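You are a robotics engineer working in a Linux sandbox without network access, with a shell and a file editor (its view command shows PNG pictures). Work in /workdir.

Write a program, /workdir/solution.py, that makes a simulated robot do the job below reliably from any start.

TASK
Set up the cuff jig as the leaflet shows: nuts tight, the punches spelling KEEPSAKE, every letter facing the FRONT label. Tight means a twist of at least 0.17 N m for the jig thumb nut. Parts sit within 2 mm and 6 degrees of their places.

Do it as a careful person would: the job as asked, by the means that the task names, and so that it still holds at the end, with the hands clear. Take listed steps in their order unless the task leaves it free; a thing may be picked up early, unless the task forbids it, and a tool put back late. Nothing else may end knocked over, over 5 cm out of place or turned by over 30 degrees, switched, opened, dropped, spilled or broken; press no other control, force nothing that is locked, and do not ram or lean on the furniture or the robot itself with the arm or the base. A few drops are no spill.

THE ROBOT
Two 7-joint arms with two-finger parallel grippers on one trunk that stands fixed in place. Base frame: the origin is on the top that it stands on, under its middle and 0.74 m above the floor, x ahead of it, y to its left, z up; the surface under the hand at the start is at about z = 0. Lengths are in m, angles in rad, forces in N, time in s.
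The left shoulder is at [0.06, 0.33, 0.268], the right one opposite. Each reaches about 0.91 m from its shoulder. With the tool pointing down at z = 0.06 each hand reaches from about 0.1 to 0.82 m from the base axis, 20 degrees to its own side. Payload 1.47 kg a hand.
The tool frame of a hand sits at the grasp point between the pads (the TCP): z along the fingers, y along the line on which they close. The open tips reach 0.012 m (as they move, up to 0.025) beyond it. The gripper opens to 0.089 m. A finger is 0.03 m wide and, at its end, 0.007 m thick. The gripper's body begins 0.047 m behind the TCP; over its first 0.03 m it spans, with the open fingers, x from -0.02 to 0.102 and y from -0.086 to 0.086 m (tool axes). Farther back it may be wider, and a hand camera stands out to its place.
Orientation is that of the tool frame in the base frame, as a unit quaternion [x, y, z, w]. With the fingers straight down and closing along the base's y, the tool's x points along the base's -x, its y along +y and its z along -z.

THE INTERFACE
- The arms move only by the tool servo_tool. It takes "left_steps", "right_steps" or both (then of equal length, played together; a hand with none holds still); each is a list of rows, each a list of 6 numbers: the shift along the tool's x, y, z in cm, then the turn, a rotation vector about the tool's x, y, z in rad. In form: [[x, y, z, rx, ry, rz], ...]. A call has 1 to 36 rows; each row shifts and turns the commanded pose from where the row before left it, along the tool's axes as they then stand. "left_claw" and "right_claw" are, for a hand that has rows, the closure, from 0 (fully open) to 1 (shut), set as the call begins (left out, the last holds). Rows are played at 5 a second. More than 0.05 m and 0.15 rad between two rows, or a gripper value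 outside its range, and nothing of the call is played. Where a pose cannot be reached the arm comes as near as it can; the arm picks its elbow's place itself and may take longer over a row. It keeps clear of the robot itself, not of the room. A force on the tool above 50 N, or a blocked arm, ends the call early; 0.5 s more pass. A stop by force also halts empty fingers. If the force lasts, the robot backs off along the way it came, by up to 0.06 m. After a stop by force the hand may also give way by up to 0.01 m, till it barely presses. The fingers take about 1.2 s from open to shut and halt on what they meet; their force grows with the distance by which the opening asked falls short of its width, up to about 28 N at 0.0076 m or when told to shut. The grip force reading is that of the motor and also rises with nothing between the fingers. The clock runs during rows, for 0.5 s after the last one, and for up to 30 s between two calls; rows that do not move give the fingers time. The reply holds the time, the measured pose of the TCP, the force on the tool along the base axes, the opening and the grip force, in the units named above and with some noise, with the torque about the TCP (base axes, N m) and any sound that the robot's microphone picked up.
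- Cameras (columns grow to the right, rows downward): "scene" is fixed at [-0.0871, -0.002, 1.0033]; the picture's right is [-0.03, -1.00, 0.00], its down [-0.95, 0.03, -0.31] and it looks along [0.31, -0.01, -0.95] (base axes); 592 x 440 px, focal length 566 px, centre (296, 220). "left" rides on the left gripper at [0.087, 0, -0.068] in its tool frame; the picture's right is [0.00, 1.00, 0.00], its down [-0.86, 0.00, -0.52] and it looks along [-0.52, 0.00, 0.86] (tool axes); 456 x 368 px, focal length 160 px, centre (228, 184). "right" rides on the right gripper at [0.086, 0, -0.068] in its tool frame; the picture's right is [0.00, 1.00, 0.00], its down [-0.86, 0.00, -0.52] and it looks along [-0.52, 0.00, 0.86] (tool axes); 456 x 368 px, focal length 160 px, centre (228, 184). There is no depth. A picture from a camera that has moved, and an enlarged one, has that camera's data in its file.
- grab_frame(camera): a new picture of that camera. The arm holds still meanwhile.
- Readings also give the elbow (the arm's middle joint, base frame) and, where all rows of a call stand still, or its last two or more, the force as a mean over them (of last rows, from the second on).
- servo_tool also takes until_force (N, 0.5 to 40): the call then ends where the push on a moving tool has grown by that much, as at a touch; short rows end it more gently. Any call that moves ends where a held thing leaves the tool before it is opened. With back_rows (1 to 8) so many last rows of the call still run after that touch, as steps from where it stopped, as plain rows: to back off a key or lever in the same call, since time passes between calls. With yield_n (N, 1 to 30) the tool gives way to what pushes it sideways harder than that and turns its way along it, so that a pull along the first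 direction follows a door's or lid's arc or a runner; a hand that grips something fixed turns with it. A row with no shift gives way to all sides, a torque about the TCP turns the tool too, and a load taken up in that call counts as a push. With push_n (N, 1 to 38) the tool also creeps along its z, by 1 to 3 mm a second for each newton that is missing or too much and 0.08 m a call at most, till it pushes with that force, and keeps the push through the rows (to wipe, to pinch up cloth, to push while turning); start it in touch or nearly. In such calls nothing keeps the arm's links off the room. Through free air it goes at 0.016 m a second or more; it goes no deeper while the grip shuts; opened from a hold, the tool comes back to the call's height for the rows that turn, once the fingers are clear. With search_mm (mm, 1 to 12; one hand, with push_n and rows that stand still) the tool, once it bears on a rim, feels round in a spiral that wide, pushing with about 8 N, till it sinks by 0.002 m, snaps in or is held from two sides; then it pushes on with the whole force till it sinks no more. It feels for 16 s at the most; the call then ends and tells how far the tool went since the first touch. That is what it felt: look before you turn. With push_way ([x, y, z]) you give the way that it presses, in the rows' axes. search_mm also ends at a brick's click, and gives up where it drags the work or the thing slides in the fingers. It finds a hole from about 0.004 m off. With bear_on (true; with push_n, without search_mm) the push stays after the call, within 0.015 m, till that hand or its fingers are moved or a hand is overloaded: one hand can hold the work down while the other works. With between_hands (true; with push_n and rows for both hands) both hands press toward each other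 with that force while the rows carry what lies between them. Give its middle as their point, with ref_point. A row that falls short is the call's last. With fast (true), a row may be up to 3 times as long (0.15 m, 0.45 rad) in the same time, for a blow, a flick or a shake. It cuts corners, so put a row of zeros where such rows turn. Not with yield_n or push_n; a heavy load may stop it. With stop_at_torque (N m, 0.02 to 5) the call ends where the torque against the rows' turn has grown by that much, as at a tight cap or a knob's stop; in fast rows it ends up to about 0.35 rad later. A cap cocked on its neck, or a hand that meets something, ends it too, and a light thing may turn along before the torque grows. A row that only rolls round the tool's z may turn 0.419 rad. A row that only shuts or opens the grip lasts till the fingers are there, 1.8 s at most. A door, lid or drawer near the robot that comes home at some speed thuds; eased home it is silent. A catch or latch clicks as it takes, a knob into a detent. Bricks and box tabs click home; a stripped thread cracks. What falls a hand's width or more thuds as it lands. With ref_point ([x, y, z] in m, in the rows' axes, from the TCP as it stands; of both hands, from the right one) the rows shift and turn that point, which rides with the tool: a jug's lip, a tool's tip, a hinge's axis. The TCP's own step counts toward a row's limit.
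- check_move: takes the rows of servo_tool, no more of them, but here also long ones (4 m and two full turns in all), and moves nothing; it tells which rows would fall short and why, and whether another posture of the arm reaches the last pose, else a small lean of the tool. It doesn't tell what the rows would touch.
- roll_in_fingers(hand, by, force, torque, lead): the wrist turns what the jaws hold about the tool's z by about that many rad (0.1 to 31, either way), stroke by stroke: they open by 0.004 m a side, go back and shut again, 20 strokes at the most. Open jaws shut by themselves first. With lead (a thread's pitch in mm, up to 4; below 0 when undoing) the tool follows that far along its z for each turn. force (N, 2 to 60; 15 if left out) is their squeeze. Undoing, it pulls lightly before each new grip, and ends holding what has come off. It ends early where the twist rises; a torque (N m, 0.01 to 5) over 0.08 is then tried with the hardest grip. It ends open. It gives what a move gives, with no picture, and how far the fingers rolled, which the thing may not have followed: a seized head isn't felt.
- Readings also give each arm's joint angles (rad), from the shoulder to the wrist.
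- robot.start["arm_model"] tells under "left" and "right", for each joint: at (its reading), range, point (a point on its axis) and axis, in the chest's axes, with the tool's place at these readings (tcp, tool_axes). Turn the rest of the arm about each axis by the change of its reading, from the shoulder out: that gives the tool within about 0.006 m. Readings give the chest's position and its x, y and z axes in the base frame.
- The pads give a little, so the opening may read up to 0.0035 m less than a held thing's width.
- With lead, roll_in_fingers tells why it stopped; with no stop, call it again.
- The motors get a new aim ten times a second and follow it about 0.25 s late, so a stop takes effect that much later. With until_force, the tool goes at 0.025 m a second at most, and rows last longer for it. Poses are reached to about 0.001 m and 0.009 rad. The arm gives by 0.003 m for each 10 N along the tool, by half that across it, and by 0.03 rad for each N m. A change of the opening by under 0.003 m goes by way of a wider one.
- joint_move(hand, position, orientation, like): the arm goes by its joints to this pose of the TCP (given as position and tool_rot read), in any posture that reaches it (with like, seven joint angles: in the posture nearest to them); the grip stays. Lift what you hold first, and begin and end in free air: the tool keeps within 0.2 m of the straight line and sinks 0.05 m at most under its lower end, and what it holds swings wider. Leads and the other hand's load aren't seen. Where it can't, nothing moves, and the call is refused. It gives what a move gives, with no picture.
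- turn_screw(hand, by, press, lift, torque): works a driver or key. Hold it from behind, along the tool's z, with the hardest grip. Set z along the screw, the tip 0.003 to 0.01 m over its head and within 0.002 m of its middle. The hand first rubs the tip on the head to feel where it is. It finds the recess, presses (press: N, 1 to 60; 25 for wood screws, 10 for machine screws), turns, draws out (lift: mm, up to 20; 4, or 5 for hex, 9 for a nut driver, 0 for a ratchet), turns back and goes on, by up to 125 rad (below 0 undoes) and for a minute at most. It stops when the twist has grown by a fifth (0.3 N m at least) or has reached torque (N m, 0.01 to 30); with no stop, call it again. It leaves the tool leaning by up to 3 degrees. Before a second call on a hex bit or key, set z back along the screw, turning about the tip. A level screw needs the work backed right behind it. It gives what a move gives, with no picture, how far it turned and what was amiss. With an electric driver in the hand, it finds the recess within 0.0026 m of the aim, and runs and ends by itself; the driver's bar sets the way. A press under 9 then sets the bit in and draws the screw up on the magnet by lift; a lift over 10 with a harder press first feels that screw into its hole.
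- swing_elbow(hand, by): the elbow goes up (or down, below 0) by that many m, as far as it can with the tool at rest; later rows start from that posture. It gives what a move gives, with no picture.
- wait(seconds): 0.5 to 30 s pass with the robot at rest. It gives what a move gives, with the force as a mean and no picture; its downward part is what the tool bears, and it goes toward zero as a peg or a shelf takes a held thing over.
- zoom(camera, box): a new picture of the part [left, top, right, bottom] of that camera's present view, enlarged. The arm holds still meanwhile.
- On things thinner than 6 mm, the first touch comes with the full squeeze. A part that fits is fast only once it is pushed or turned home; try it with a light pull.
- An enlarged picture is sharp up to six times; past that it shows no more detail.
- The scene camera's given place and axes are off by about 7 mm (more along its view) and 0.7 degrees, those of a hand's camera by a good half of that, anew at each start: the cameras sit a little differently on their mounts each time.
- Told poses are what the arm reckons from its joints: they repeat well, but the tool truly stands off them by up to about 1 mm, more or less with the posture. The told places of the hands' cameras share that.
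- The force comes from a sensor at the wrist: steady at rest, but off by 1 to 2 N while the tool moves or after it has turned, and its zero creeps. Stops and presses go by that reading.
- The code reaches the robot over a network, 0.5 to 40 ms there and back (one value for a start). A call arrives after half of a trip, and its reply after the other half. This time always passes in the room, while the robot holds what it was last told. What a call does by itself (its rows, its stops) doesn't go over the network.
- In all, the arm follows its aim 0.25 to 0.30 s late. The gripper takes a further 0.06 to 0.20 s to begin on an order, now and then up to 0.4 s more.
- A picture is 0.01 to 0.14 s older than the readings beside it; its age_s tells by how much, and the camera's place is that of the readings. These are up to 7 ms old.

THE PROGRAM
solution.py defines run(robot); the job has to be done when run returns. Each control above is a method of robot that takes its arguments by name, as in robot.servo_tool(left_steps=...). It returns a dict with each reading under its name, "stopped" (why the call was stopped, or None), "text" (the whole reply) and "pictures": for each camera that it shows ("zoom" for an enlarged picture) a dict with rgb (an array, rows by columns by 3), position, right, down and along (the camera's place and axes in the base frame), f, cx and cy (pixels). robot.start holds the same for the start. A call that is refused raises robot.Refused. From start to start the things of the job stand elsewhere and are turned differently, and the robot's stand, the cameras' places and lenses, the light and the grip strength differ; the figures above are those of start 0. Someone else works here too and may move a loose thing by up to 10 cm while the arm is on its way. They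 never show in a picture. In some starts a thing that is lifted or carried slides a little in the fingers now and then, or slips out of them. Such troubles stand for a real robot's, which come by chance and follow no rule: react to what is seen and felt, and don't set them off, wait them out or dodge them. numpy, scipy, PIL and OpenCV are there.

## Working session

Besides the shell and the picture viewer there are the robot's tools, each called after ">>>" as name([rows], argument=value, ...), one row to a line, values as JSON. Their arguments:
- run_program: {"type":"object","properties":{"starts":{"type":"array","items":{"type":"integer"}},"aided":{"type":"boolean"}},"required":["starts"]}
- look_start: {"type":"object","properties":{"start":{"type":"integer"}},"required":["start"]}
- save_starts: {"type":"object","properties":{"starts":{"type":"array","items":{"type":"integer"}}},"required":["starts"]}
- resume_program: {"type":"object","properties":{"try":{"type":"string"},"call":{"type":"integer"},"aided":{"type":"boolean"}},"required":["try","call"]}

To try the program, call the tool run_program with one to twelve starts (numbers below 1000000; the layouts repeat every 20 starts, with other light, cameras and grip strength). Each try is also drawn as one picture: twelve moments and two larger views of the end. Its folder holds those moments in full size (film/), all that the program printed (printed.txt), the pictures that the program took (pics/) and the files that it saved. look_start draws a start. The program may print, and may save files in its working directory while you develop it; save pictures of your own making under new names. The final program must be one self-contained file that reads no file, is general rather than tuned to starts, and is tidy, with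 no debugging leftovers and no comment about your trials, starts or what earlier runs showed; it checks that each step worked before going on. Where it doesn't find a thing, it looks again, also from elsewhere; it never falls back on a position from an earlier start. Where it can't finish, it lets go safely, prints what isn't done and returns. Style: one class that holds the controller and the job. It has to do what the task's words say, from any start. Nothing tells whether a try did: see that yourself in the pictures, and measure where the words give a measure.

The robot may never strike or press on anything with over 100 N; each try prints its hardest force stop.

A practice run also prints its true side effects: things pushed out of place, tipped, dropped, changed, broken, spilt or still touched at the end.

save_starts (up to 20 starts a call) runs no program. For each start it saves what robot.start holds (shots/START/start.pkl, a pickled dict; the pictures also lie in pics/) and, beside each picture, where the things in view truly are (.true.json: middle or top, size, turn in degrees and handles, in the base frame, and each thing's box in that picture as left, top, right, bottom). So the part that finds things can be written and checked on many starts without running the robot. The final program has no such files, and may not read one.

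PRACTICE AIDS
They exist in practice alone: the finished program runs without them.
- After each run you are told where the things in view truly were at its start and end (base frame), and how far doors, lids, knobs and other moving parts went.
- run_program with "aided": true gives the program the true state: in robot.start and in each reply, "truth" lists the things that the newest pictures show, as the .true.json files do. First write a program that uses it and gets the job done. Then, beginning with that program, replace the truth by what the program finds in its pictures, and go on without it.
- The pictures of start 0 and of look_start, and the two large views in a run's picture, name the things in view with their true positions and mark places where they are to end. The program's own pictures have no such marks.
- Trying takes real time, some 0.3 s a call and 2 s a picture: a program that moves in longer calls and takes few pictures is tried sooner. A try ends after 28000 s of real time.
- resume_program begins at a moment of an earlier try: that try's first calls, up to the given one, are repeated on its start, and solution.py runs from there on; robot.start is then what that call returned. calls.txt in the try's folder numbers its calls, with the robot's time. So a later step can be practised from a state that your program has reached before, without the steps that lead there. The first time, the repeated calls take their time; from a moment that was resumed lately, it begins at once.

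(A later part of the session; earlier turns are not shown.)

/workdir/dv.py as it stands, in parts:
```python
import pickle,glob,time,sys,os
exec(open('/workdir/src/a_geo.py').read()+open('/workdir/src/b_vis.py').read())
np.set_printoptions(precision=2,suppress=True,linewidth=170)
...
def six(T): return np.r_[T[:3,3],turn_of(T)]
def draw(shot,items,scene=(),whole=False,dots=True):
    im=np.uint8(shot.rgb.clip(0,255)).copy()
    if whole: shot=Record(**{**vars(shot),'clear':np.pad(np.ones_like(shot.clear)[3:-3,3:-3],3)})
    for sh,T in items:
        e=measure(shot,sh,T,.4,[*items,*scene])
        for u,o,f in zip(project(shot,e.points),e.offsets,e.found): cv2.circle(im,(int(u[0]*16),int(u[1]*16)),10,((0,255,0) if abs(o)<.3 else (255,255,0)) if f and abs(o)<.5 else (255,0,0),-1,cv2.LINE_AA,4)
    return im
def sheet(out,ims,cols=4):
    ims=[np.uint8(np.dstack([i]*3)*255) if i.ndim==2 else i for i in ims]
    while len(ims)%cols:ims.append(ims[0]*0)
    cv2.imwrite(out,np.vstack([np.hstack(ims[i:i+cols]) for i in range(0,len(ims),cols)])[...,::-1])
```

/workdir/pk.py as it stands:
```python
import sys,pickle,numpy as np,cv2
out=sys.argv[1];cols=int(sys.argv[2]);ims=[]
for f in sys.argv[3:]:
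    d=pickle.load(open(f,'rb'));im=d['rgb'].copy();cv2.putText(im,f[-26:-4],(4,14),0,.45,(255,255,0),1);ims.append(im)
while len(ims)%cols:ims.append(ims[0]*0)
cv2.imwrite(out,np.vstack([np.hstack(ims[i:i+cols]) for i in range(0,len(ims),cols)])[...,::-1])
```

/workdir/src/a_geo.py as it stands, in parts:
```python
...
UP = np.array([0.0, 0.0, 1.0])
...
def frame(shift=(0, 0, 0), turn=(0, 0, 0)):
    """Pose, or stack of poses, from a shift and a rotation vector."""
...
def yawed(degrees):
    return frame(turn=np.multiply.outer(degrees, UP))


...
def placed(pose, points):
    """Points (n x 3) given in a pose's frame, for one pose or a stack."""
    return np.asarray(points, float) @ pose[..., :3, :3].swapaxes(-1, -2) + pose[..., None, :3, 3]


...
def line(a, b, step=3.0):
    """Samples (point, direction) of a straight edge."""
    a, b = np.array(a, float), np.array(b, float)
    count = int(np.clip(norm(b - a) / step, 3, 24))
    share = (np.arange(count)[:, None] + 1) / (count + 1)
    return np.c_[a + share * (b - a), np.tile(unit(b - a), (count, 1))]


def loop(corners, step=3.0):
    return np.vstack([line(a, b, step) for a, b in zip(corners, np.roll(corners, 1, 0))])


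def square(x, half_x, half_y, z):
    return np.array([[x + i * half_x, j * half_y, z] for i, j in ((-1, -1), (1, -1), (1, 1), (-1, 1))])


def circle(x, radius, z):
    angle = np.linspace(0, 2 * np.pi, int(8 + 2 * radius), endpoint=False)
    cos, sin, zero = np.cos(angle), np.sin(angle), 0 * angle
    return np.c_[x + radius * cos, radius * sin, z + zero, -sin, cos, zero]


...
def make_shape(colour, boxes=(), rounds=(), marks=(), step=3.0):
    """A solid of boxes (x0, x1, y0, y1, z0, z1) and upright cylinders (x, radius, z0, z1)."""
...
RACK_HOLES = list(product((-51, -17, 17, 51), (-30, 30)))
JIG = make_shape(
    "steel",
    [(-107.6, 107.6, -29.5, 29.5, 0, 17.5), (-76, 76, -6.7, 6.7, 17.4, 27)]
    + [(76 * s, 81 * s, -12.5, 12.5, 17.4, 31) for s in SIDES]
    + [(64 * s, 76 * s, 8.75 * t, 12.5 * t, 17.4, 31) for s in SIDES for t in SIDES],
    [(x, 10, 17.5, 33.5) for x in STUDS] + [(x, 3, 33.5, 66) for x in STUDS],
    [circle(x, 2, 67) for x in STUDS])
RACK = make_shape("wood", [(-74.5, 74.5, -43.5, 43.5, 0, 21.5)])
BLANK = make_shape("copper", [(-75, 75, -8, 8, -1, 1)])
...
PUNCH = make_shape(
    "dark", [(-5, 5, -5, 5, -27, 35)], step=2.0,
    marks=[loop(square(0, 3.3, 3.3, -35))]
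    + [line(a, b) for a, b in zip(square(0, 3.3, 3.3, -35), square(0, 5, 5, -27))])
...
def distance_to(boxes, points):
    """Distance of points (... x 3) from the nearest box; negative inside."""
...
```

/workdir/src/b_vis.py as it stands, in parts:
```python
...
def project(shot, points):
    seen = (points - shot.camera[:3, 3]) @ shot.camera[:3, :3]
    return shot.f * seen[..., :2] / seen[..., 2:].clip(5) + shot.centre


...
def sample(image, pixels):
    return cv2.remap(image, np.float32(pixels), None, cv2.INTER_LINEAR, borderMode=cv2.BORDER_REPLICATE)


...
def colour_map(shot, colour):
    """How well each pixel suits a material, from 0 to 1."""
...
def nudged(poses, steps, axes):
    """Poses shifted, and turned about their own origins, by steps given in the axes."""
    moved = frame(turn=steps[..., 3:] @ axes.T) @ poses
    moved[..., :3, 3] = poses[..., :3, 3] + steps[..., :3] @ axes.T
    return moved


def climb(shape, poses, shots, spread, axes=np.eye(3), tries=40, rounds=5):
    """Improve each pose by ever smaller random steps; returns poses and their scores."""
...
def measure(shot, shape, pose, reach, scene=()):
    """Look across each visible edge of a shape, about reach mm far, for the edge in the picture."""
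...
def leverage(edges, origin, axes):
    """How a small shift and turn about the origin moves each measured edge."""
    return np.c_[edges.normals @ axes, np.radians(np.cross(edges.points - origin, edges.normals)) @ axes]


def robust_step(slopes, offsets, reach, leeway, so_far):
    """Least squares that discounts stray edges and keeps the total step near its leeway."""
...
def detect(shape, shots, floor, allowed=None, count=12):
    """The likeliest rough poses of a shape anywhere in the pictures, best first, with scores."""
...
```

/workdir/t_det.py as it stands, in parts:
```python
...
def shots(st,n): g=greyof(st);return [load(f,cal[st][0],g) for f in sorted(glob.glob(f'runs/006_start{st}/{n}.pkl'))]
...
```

```bash
cd /workdir; ls runs/004_start1 runs/005_start1 | tr '\n' ' ' | sed 's/[a-z0-9_]*\.png //g'
```

```text
runs/004_start1: bar_a.pkl bar_a_z0.pkl bar_a_z1.pkl bar_a_z2.pkl blank_a.pkl blank_a_z0.pkl blank_a_z1.pkl calls.txt film jig_a.pkl jig_a_z0.pkl jig_a_z1.pkl jig_b.pkl jig_b_z0.pkl jig_b_z1.pkl jig_c.pkl jig_c_z0.pkl jig_c_z1.pkl jig_d.pkl jig_d_z0.pkl jig_d_z1.pkl p0.pkl p0_z0.pkl p1.pkl p1_z0.pkl p1_z1.pkl pics printed.txt s.pkl solution.py sz.pkl  runs/005_start1: bar.pkl bar2.pkl bar2_z0.pkl bar2_z1.pkl bar_z0.pkl bar_z1.pkl bl.pkl bl2.pkl bl2_z0.pkl bl2_z1.pkl bl_z0.pkl bl_z1.pkl calls.txt film nut-0.24.pkl nut-0.nut-0.24_z0.pkl nut-0.nut-0.305.pkl nut-0.nut-0.305_z0.pkl nut-0.nutb-0.24.pkl nutb-0.nutb-0.24_z0.pkl nutb-0.nutb-0.305.pkl nutb-0.nutb-0.305_z0.pkl nutb-0.pics printed.txt pu0.pkl pu0_z0.pkl pu3.pkl pu3_z0.pkl pu7.pkl pu7_z0.pkl solution.py 
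```

```bash
cd /workdir; python3 pk.py v/a.png 4 runs/004_start1/{bar_a_z1,p1_z0,p1_z1,jig_a_z0}.pkl runs/005_start1/{bar2,bl2,nutb-0.24_z0,pu3_z0}.pkl
```

```text
(no output)
```

View /workdir/v/a.png

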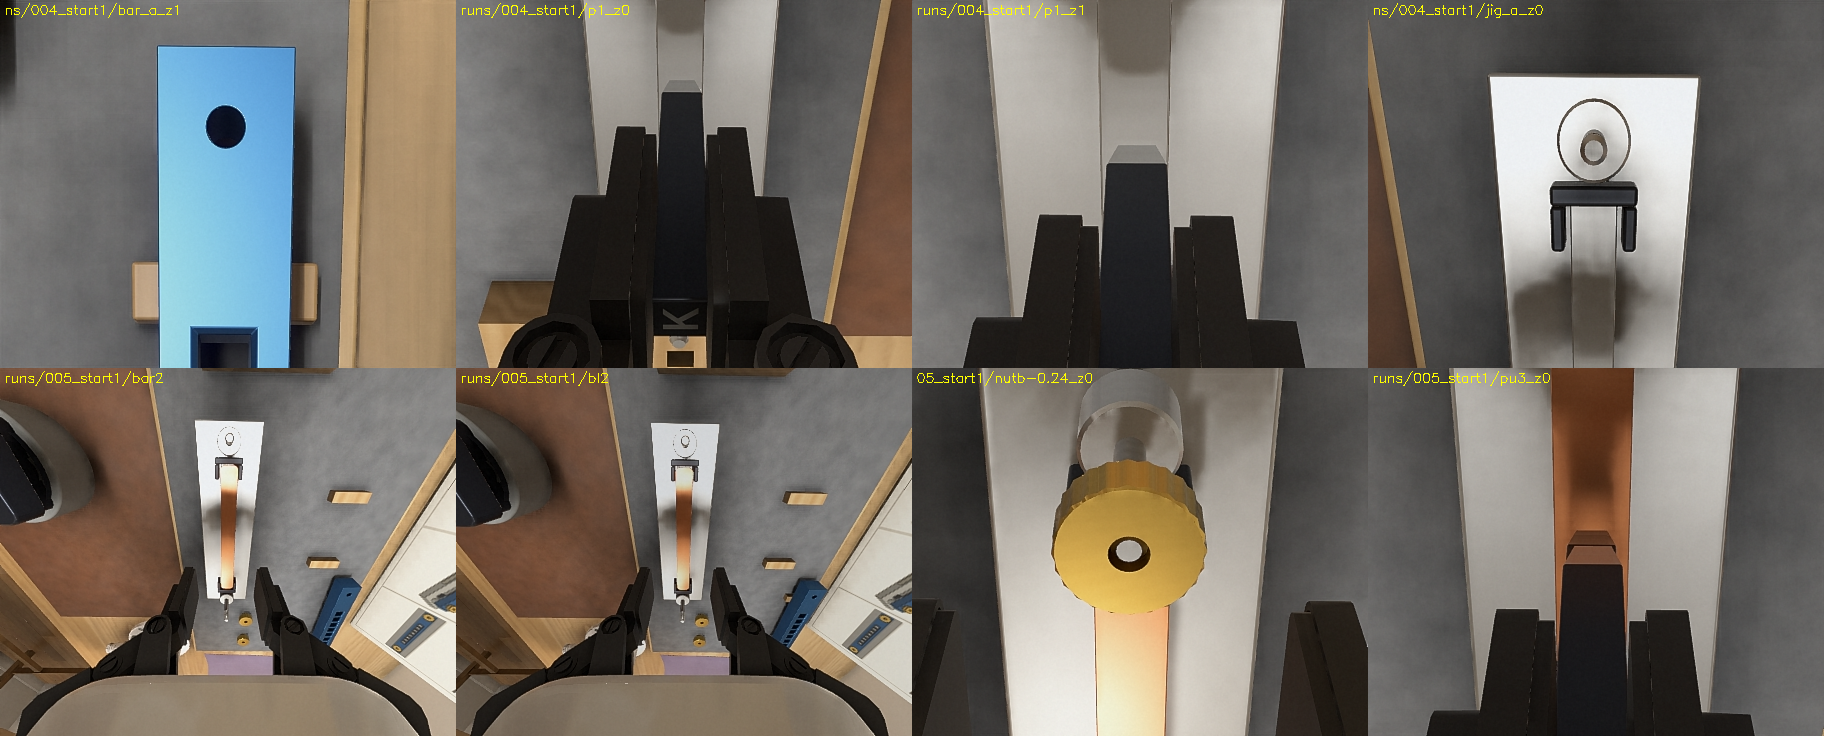

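```bash
cd /workdir; cat > t_shape.py <<'E'
from t_det import *
I=np.eye(4)
def tune(make,p,items,reaches=(1,1,.7,.5,.4,.4)):
    p=np.array(p,float)
    for reach in reaches:
        A=[];b=[];n=len(items);sh=make(*p);alt=[make(*(p+1e-4*np.eye(len(p))[j])) for j in range(len(p))]
        for k,(T,S,scene) in enumerate(items):
            for s in S:
                e=measure(s,sh,T,reach,scene);a=np.zeros((len(e.offsets),6*n+len(p)));a[:,6*k:6*k+6]=leverage(e,T[:3,3],np.eye(3))
                try:
                    for j in range(len(p)):a[:,6*n+j]=((measure(s,alt[j],T,reach,scene).points-e.points)*e.normals).sum(1)/1e-4
                except ValueError: continue
                A.append(a[e.found]);b.append(e.offsets[e.found])
        d=robust_step(np.vstack(A),np.concatenate(b),reach,np.ones(6*n+len(p))*5,np.zeros(6*n+len(p)))
        for k in range(n):items[k][0]=nudged(items[k][0],d[6*k:6*k+6],np.eye(3))
        p+=d[6*n:]
    print(p,np.median(abs(np.concatenate(b))));return p
if __name__=='__main__':
  items=[]
  for st in(10,12,17,28):
    S=shots(st,'a_bar_?');P,_=detect(BAR,S,8);T=P[0] if P[0][2,2]>0 else P[0]@frame(turn=[180,0,0]);items.append([fit([(BAR,I)],T,S)[0],S,()])
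  tune(lambda L,W,hx,hy,d,r:make_shape('blue',[(-L,L,-W,W,-10,10)],marks=[circle(x,r,10) for x in STUDS]+[loop(square(x,hx,hy,10),9) for x in SLOTS]),[106,13.01,6.6,6.6,2,3.7],items)
  items=[]
  for st in(3,10,12,17,28):
    S=shots(st,'a_nut_?');P,_=detect(NUT,S,8);T=frame([*P[0][:2,3],15]);items.append([fit([(NUT,I)],T,S)[0],S,()])
  tune(lambda R,h,r:make_shape('brass',rounds=[(0,R,h,7),(0,7,-7,h)],marks=[circle(0,r,7)]),[11.9,-2.1,3.1],items);print([six(i[0]) for i in items])
  items=[];pi=[];ims=[]
  for st in(3,10,12,17,28):
    S=shots(st,'over');P,sc=detect(RACK,S,8);print('rack',six(P[0]),sc[:4])
    S+=shots(st,'rack')+(shots(st,'b_rack_?') if st in(10,12,28) else []);P,sc=detect(RACK,S,8);T,q=fit([(RACK,I)],P[0],S);print('   ',six(T),sc[:4],q)
    if st in(10,12,28):
        items.append([T,S,()]);S=S[2:];found=[]
        for h in RACK_HOLES:
            g=T@frame([*h,39]);P,sc=climb(PUNCH,np.array([g]*6),S,np.array([2,2,.3,3,3,3]));U,q=fit([(PUNCH,I)],P[sc.argmax()],S,scene=[(RACK,T)],reach=1);print('      ',six(inv(g)@U),sc.max().round(2),round(q,2))
            if q>.5:found.append((PUNCH,U));pi.append([U,S,[(RACK,T)]])
        ims+=[draw(s,[(RACK,T)]+found) for s in S]+[colour_map(S[0],'dark')]
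  sheet('v/a.png',ims)
  tune(lambda L,W,H:make_shape('wood',[(-L,L,-W,W,0,H)]),[74.5,43.5,21.5],items);print([six(i[0]) for i in items])
  tune(lambda W:make_shape('dark',[(-W,W,-W,W,-27,35)]),[5],pi)
E
python3 t_shape.py
```

```text
[106.28  12.96   7.     6.09   2.     3.13] 0.21170169788039384
[11.78 -2.14  3.18] 0.08200358573701752
[array([ 218.2 , -344.19,   15.32,   -0.11,   -0.62,    0.  ]), array([ 223.39, -367.59,   14.8 ,   -0.24,   -0.03,   -0.  ]), array([ 349.09, -268.1 ,   15.43,   -0.44,   -0.19,   -0.  ]), array([ 234.98, -354.6 ,   15.2 ,   -0.44,   -0.33,   -0.  ]), array([ 289.95, -329.34,   15.62,   -1.24,    0.19,   -0.02])]
rack [218.39  98.43   6.1    0.    -0.   -89.97] [0.68 0.68 0.61 0.57]
    [219.68  97.02   8.74  -0.13   0.19 -89.79] [0.62 0.58 0.55 0.55] 0.5250836120401338
rack [219.56  96.64   9.46   0.     0.    89.92] [0.6  0.6  0.58 0.58]
    [240.12  96.34   8.87  -0.04  -0.36  90.06] [0.56 0.56 0.53 0.51] 0.4835766423357664
       [-0.48  3.84  2.37 12.75 -3.47  0.28] 0.21 0.15
       [-0.07  8.96  0.43  0.25 -0.41 -3.06] 0.56 0.73
       [-0.02  7.21 -0.31  4.43  0.06 -3.78] 0.58 0.58
       [0.31 6.24 0.47 6.49 0.18 0.65] 0.2 0.26
       [ 3.05  8.51  1.24 -0.97 -5.06 16.83] 0.29 0.32
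       [-0.39  9.19 -0.   -0.18  0.54 -3.64] 0.58 0.7
       [ 0.46  9.76  1.98  0.67  0.67 -0.3 ] 0.48 0.64
       [ 2.07  5.61  5.95  9.02  4.63 -3.14] 0.28 0.34
rack [339.11 197.74   8.64   0.     0.    87.93] [0.64 0.6  0.55 0.55]
    [339.11 196.59   8.67   0.25   0.07 -89.92] [0.5  0.5  0.45 0.45] 0.4784110535405872
       [-1.88 -7.11 -0.67 -6.32 -7.33  1.22] 0.31 0.3
       [-0.55 -9.6   0.39  0.7  -0.22  1.45] 0.43 0.62
       [-4.24 -6.82  1.88  2.16 -1.65  0.73] 0.39 0.33
       [ -6.55  -7.13   0.59  -7.81 -10.33   0.03] 0.28 0.42
       [-0.16 -9.07  0.19  0.08 -0.06 -0.7 ] 0.59 0.73
       [-0.24 -9.69  0.18  0.01  0.18  0.56] 0.62 0.88
       [-0.3  -8.85  0.02  0.9   0.39 -1.96] 0.57 0.62
       [ 0.53 -0.48  0.51 -6.76  2.57 -3.28] 0.17 0.15
rack [219.4   95.96   9.57   0.     0.    90.06] [0.67 0.63 0.62 0.59]
    [220.27  95.67   7.59  -0.03   0.46  90.18] [0.55 0.54 0.52 0.51] 0.5819397993311036
rack [287.92  88.2   27.83   0.    -0.   -90.93] [0.62 0.61 0.61 0.58]
    [289.    95.44   8.49   0.    -0.18  90.07] [0.56 0.56 0.5  0.48] 0.513986013986014
       [-0.52  0.01  6.96  7.17 -0.05 -2.15] 0.17 0.15
       [-0.06 -1.59  0.57 -2.2  -8.46  6.05] 0.3 0.42
       [ 0.38  9.68 -0.15 -0.12  0.23  1.33] 0.6 0.73
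       [-1.09  7.67 -1.95  5.1   0.1   9.31] 0.18 0.25
       [-2.5   5.58  0.36  0.58 -9.32  0.18] 0.34 0.39
       [ 0.77  9.55 -0.28 -0.22 -0.05 -2.02] 0.61 0.78
       [ 0.46  9.71 -0.36 -0.18  0.01  4.32] 0.52 0.74
       [  2.65   8.87 -10.81   6.29  13.1   -1.5 ] 0.28 0.23
[74.21 44.28 20.8 ] 0.2033133386234003
[array([239.44,  96.23,   9.34,  -0.21,  -0.62,  90.07]), array([338.35, 196.7 ,   9.28,   0.08,   0.42, -89.99]), array([288.17,  95.65,   9.43,  -0.16,   0.19,  90.07])]
[4.82] 0.1450630816326029
```

View /workdir/v/a.png

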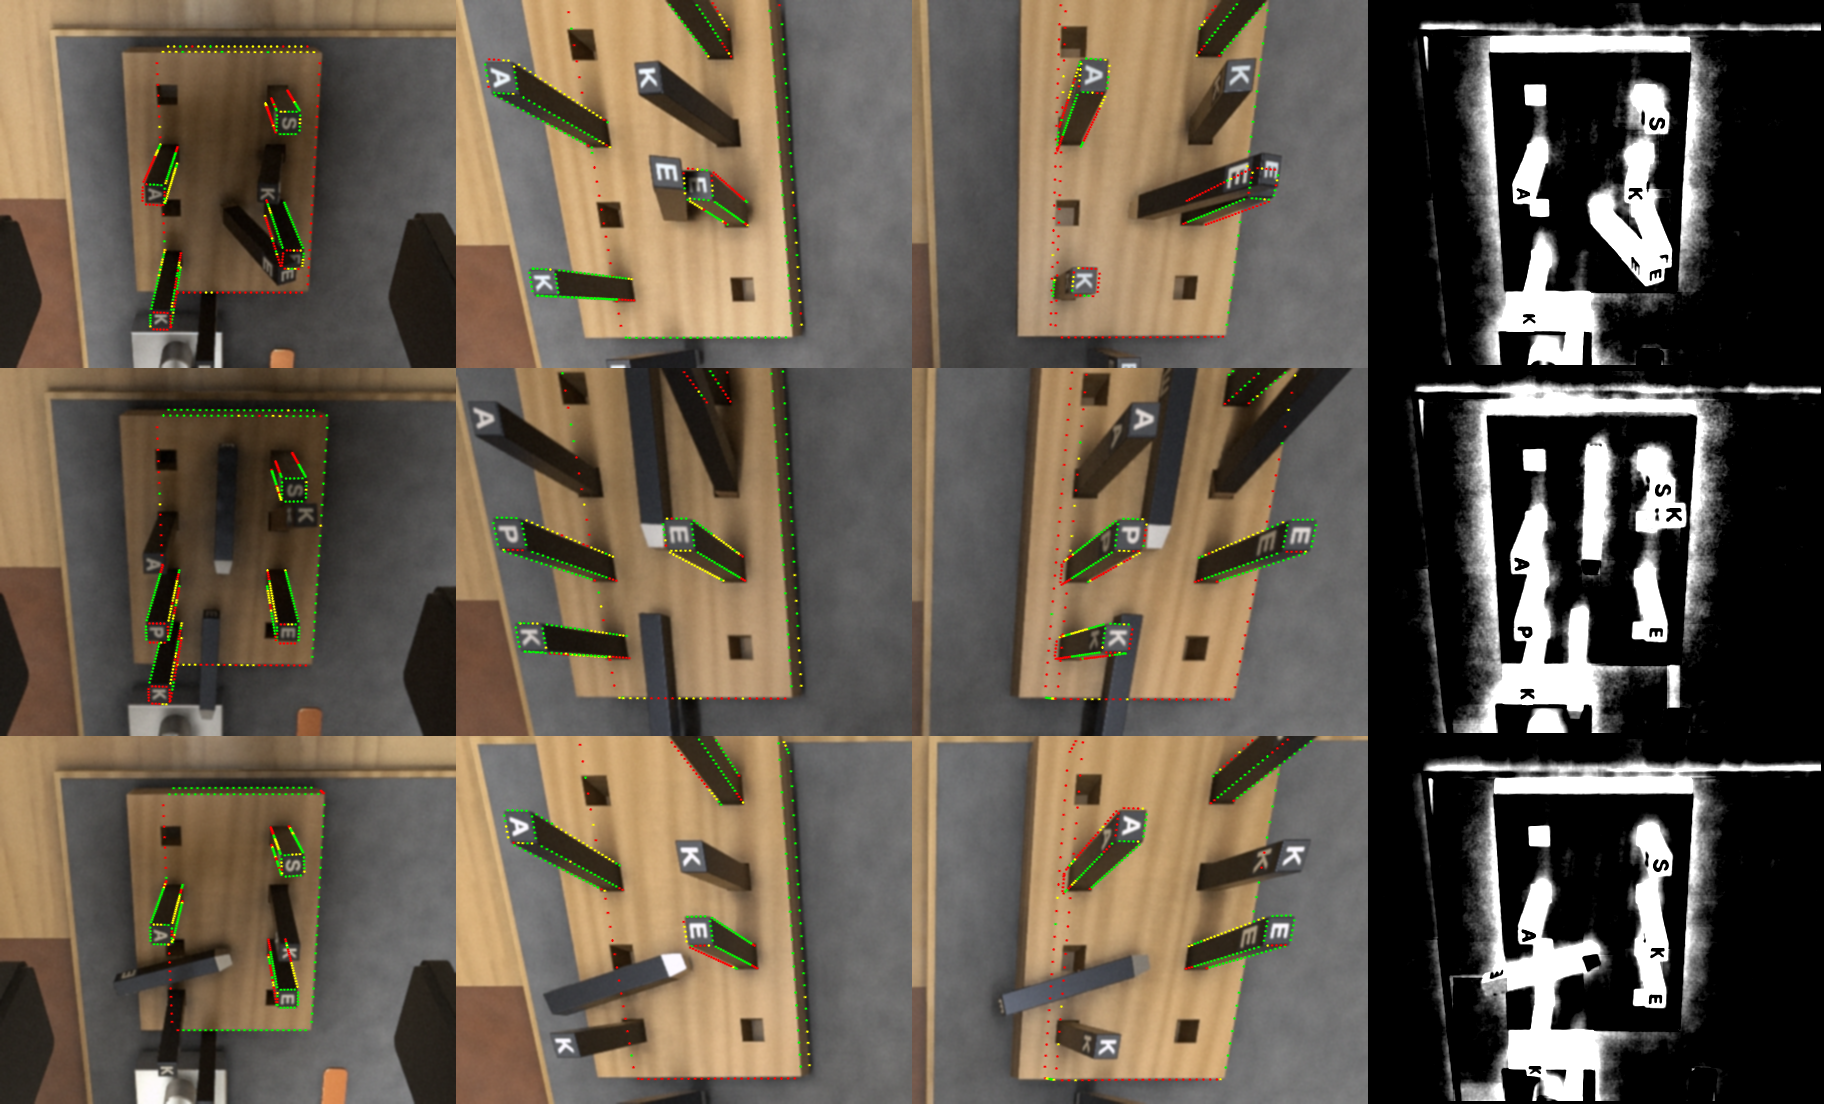

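```bash
cd /workdir; python3 - <<'E'
s=open('src/a_geo.py').read()
s=s.replace('RACK = make_shape("wood", [(-74.5, 74.5, -43.5, 43.5, 0, 21.5)])','RACK = make_shape("wood", [(-74.3, 74.3, -53.3, 53.3, 0, 22)])')
open('src/a_geo.py','w').write(s)
E
cat > t_pun.py <<'E'
from t_shape import *
items=[];pi=[];ims=[];tiles=[]
def face(s,T,k):
    g=np.stack(np.meshgrid(np.linspace(-6,6,48),np.linspace(6,-12,72)),-1).reshape(-1,2)
    F=frame([0,0,35]) if k<0 else yawed(90*k)@frame([0,-5,30],[90,0,0])
    return np.uint8(sample(s.rgb,project(s,placed(T@F,np.c_[g,0*g[:,0]])).reshape(72,48,2)).clip(0,255))
for st in(10,12,28):
    S=shots(st,'over');P,sc=detect(RACK,S,8);print('rack',six(P[0]),sc[:4])
    S=shots(st,'b_rack_?');P,sc=detect(RACK,S,8);T,q=fit([(RACK,I)],P[0],S);print('   ',six(T),sc[:4],q)
    items.append([T,S,()]);found=[(RACK,T),(JIG,cal[st][1])]
    for h in RACK_HOLES:
        g=T@frame([*h,39]);P,sc=climb(PUNCH,np.array([g]*6),S,np.array([2,2,.3,3,3,3]));U,q=fit([(PUNCH,I)],P[sc.argmax()],S,scene=[(RACK,T)],reach=1);print('      ',six(inv(g)@U),sc.max().round(2),round(q,2))
        if q>.5:found.append((PUNCH,U))
    for S in(S,shots(st,'b_mid_?')):
      for rep in range(3):
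        def allowed(P):
            c=placed(P,np.outer(np.linspace(-28,28,9),UP));return np.all([distance_to(sh.boxes,placed(inv(W),c)).min(1)>1 for sh,W in found],0)&(c[...,2].min(1)>9)
        t=time.time();P,sc=detect(PUNCH,S,8,allowed)
        R=[fit([(PUNCH,I)],p,S,scene=found) for p in P[:4]]
        if not R:break
        U,q=max(R,key=lambda r:r[1]);x=min([x for x in S[0].truth if 'punch' in x['name']],key=lambda x:norm(np.array(x['centre'])*1000-U[:3,3]))
        print(st,U[:3,3],'err',U[:3,3]-np.array(x['centre'])*1000,'tilt',x['tilt'],round(np.degrees(np.arccos(U[2,2])),1),sc[:4],np.array([r[1] for r in R]),round(time.time()-t,1))
        if q<.5:break
        found.append((PUNCH,U));pi.append([U,S,found[:-1]])
        tiles.append(np.hstack([face(s,U,k) for s in S for k in range(-1,4)]))
      ims+=[draw(s,found) for s in S[:2]]
sheet('v/a.png',ims);cv2.imwrite('v/b.png',np.vstack(tiles)[...,::-1])
tune(lambda L,W,H:make_shape('wood',[(-L,L,-W,W,0,H)]),[74.5,53.5,21.5],items);print([six(i[0]) for i in items])
tune(lambda W,z,t:make_shape('dark',[(-W,W,-W,W,z,35)],marks=[loop(square(0,t,t,-35))]+[line(a,b) for a,b in zip(square(0,t,t,-35),square(0,W,W,z))]),[5,-27,3.3],pi)
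E
python3 t_pun.py
```

```text
rack [229.07  95.97  11.2    0.     0.    90.06] [0.68 0.68 0.61 0.59]
    [231.86  96.18   7.39   2.49  -2.24 -89.9 ] [0.67 0.65 0.6  0.47] 0.6676829268292683
       [ -3.84   0.93  -1.29  -6.74 -12.04  -0.06] 0.24 0.25
       [-0.56  0.53  2.13 -3.49 -0.68 -0.22] 0.5 0.65
       [ 0.26  1.09  2.89 -2.58 -0.61 -3.83] 0.6 0.7
       [ 0.06 -2.67 -0.07  5.34 -0.23 -3.67] 0.6 0.73
       [ 1.02 -3.36 -1.04  1.09  1.55 -1.71] 0.23 0.22
       [-0.08  2.96 -0.42 -7.19 -0.14 -3.91] 0.6 0.57
       [ 0.02  1.28  2.29 -2.45 -0.42 -4.85] 0.63 0.75
       [ 1.08 -0.04 -1.96  6.33  1.02 -1.72] 0.22 0.23
10 [222.09  10.18  52.59] err [1.09 0.18 9.59] tilt 0 179.2 [0.81 0.8  0.55 0.55] [0.74 0.64 0.65 0.78] 2.1
10 [246.52  80.11  63.29] err [0.52 0.11 0.29] tilt 24 23.1 [0.81 0.8  0.63 0.56] [0.74 0.64 0.74 0.72] 1.8
10 [222.05  10.16  49.85] err [1.05 0.16 6.85] tilt 0 179.3 [0.54 0.46 0.45 0.45] [0.76 0.57 0.57 0.57] 1.1
10 [254.15 -75.3   23.05] err [ 0.15 -0.3  -0.95] tilt 108 108.6 [0.63 0.63 0.56 0.56] [0.69 0.6  0.69 0.48] 1.9
10 [264.3  -75.6   27.17] err [10.3  -0.6   3.17] tilt 108 66.2 [0.54 0.51 0.49 0.47] [0.5  0.45 0.3  0.36] 1.4
rack [327.33 198.34   8.     0.     0.    90.32] [0.68 0.6  0.6  0.59]
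    [329.67 196.94   8.59   0.34   0.46 -89.82] [0.56 0.55 0.5  0.39] 0.819047619047619
       [-0.65  1.63 -4.57 -8.18 -2.94  2.72] 0.29 0.42
       [-0.35 -0.19  0.41  0.94 -0.58  1.09] 0.44 0.66
       [-0.17  0.04 -0.27  0.07 -0.47 -2.84] 0.61 0.8
       [ -6.14   1.15  -2.99   3.78 -13.65  -2.82] 0.28 0.33
       [-0.06  0.22  0.25  0.29 -0.36 -0.87] 0.61 0.75
       [-0.03 -0.41  0.44  0.19 -0.12  0.49] 0.62 0.87
       [-0.21  0.29  0.28  0.89  0.16 -2.21] 0.59 0.65
       [ 1.13 -1.56  0.63  2.1   1.78 -0.53] 0.14 0.22
12 [330.83 230.08  35.42] err [-0.17  9.08  0.42] tilt 90 90.4 [0.65 0.64 0.63 0.62] [0.81 0.73 0.84 0.8 ] 1.1
12 [330.82 230.08  35.42] err [-0.18  9.08  0.42] tilt 90 90.4 [0.65 0.65 0.63 0.62] [0.8  0.73 0.84 0.71] 1.2
12 [330.83 230.08  35.42] err [-0.17  9.08  0.42] tilt 90 90.4 [0.65 0.65 0.63 0.62] [0.8  0.73 0.83 0.71] 1.2
12 [298.59 109.68  67.71] err [ -1.41 -35.32  20.71] tilt 0 151.0 [0.4  0.39 0.38 0.36] [0.37 0.4  0.35 0.26] 1.4
rack [279.31  94.45   8.28   0.     0.    90.54] [0.67 0.67 0.67 0.59]
    [279.14  95.66   8.43   0.11   0.19  90.04] [0.66 0.66 0.55 0.49] 0.8454545454545455
       [-0.59 -6.29  0.91  2.28 -0.77 -0.36] 0.16 0.21
       [-2.8  -0.41 -0.23 -0.72 -7.47  1.17] 0.68 0.7
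       [ 0.05  0.02 -0.01 -0.42  0.07  1.36] 0.64 0.73
       [-0.67 -1.79 -2.02  4.67 -2.9   2.05] 0.22 0.31
       [-3.57 -0.09 -0.04 -0.44 -9.39  1.05] 0.63 0.82
       [ 0.4  -0.09 -0.35 -0.52 -0.21 -1.89] 0.66 0.84
       [ 0.12  0.09 -0.02 -0.49 -0.14  4.35] 0.55 0.74
       [ 1.87 -1.68 -0.63  6.37  3.27  0.78] 0.24 0.24
28 [248.27  65.94  35.59] err [-0.73 -0.06  0.59] tilt 90 89.3 [0.69 0.67 0.67 0.65] [0.78 0.69 0.69 0.78] 1.1
28 [267.75   8.52  50.63] err [-1.25 -0.48  7.63] tilt 0 179.8 [0.5  0.5  0.5  0.49] [0.79 0.82 0.81 0.82] 1.4
28 [248.26  65.93  35.59] err [-0.74 -0.07  0.59] tilt 90 89.3 [0.52 0.47 0.45 0.43] [0.68 0.78 0.29 0.69] 1.1
28 [263.76 -81.89  61.61] err [-0.24 -0.89  0.61] tilt 0 0.0 [0.78 0.77 0.77 0.76] [0.85 0.78 0.85 0.77] 1.7
28 [263.78 -81.93  61.58] err [-0.22 -0.93  0.58] tilt 0 0.1 [0.62 0.48 0.46 0.45] [0.85 0.52 0.66 0.4 ] 1.2
28 [263.76 -81.94  61.57] err [-0.24 -0.94  0.57] tilt 0 0.1 [0.68 0.62 0.6  0.48] [0.85 0.85 0.78 0.51] 1.2
[74.13 53.09 21.55] 0.09296598590031004
[array([231.52,  96.04,   7.48,   1.78,  -1.99, -89.77]), array([329.62, 196.86,   9.07,   0.36,   0.21, -89.9 ]), array([279.26,  95.61,   8.75,  -0.2 ,   0.28,  90.04])]
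[  4.82 -26.62   3.35] 0.12170227353916022
```

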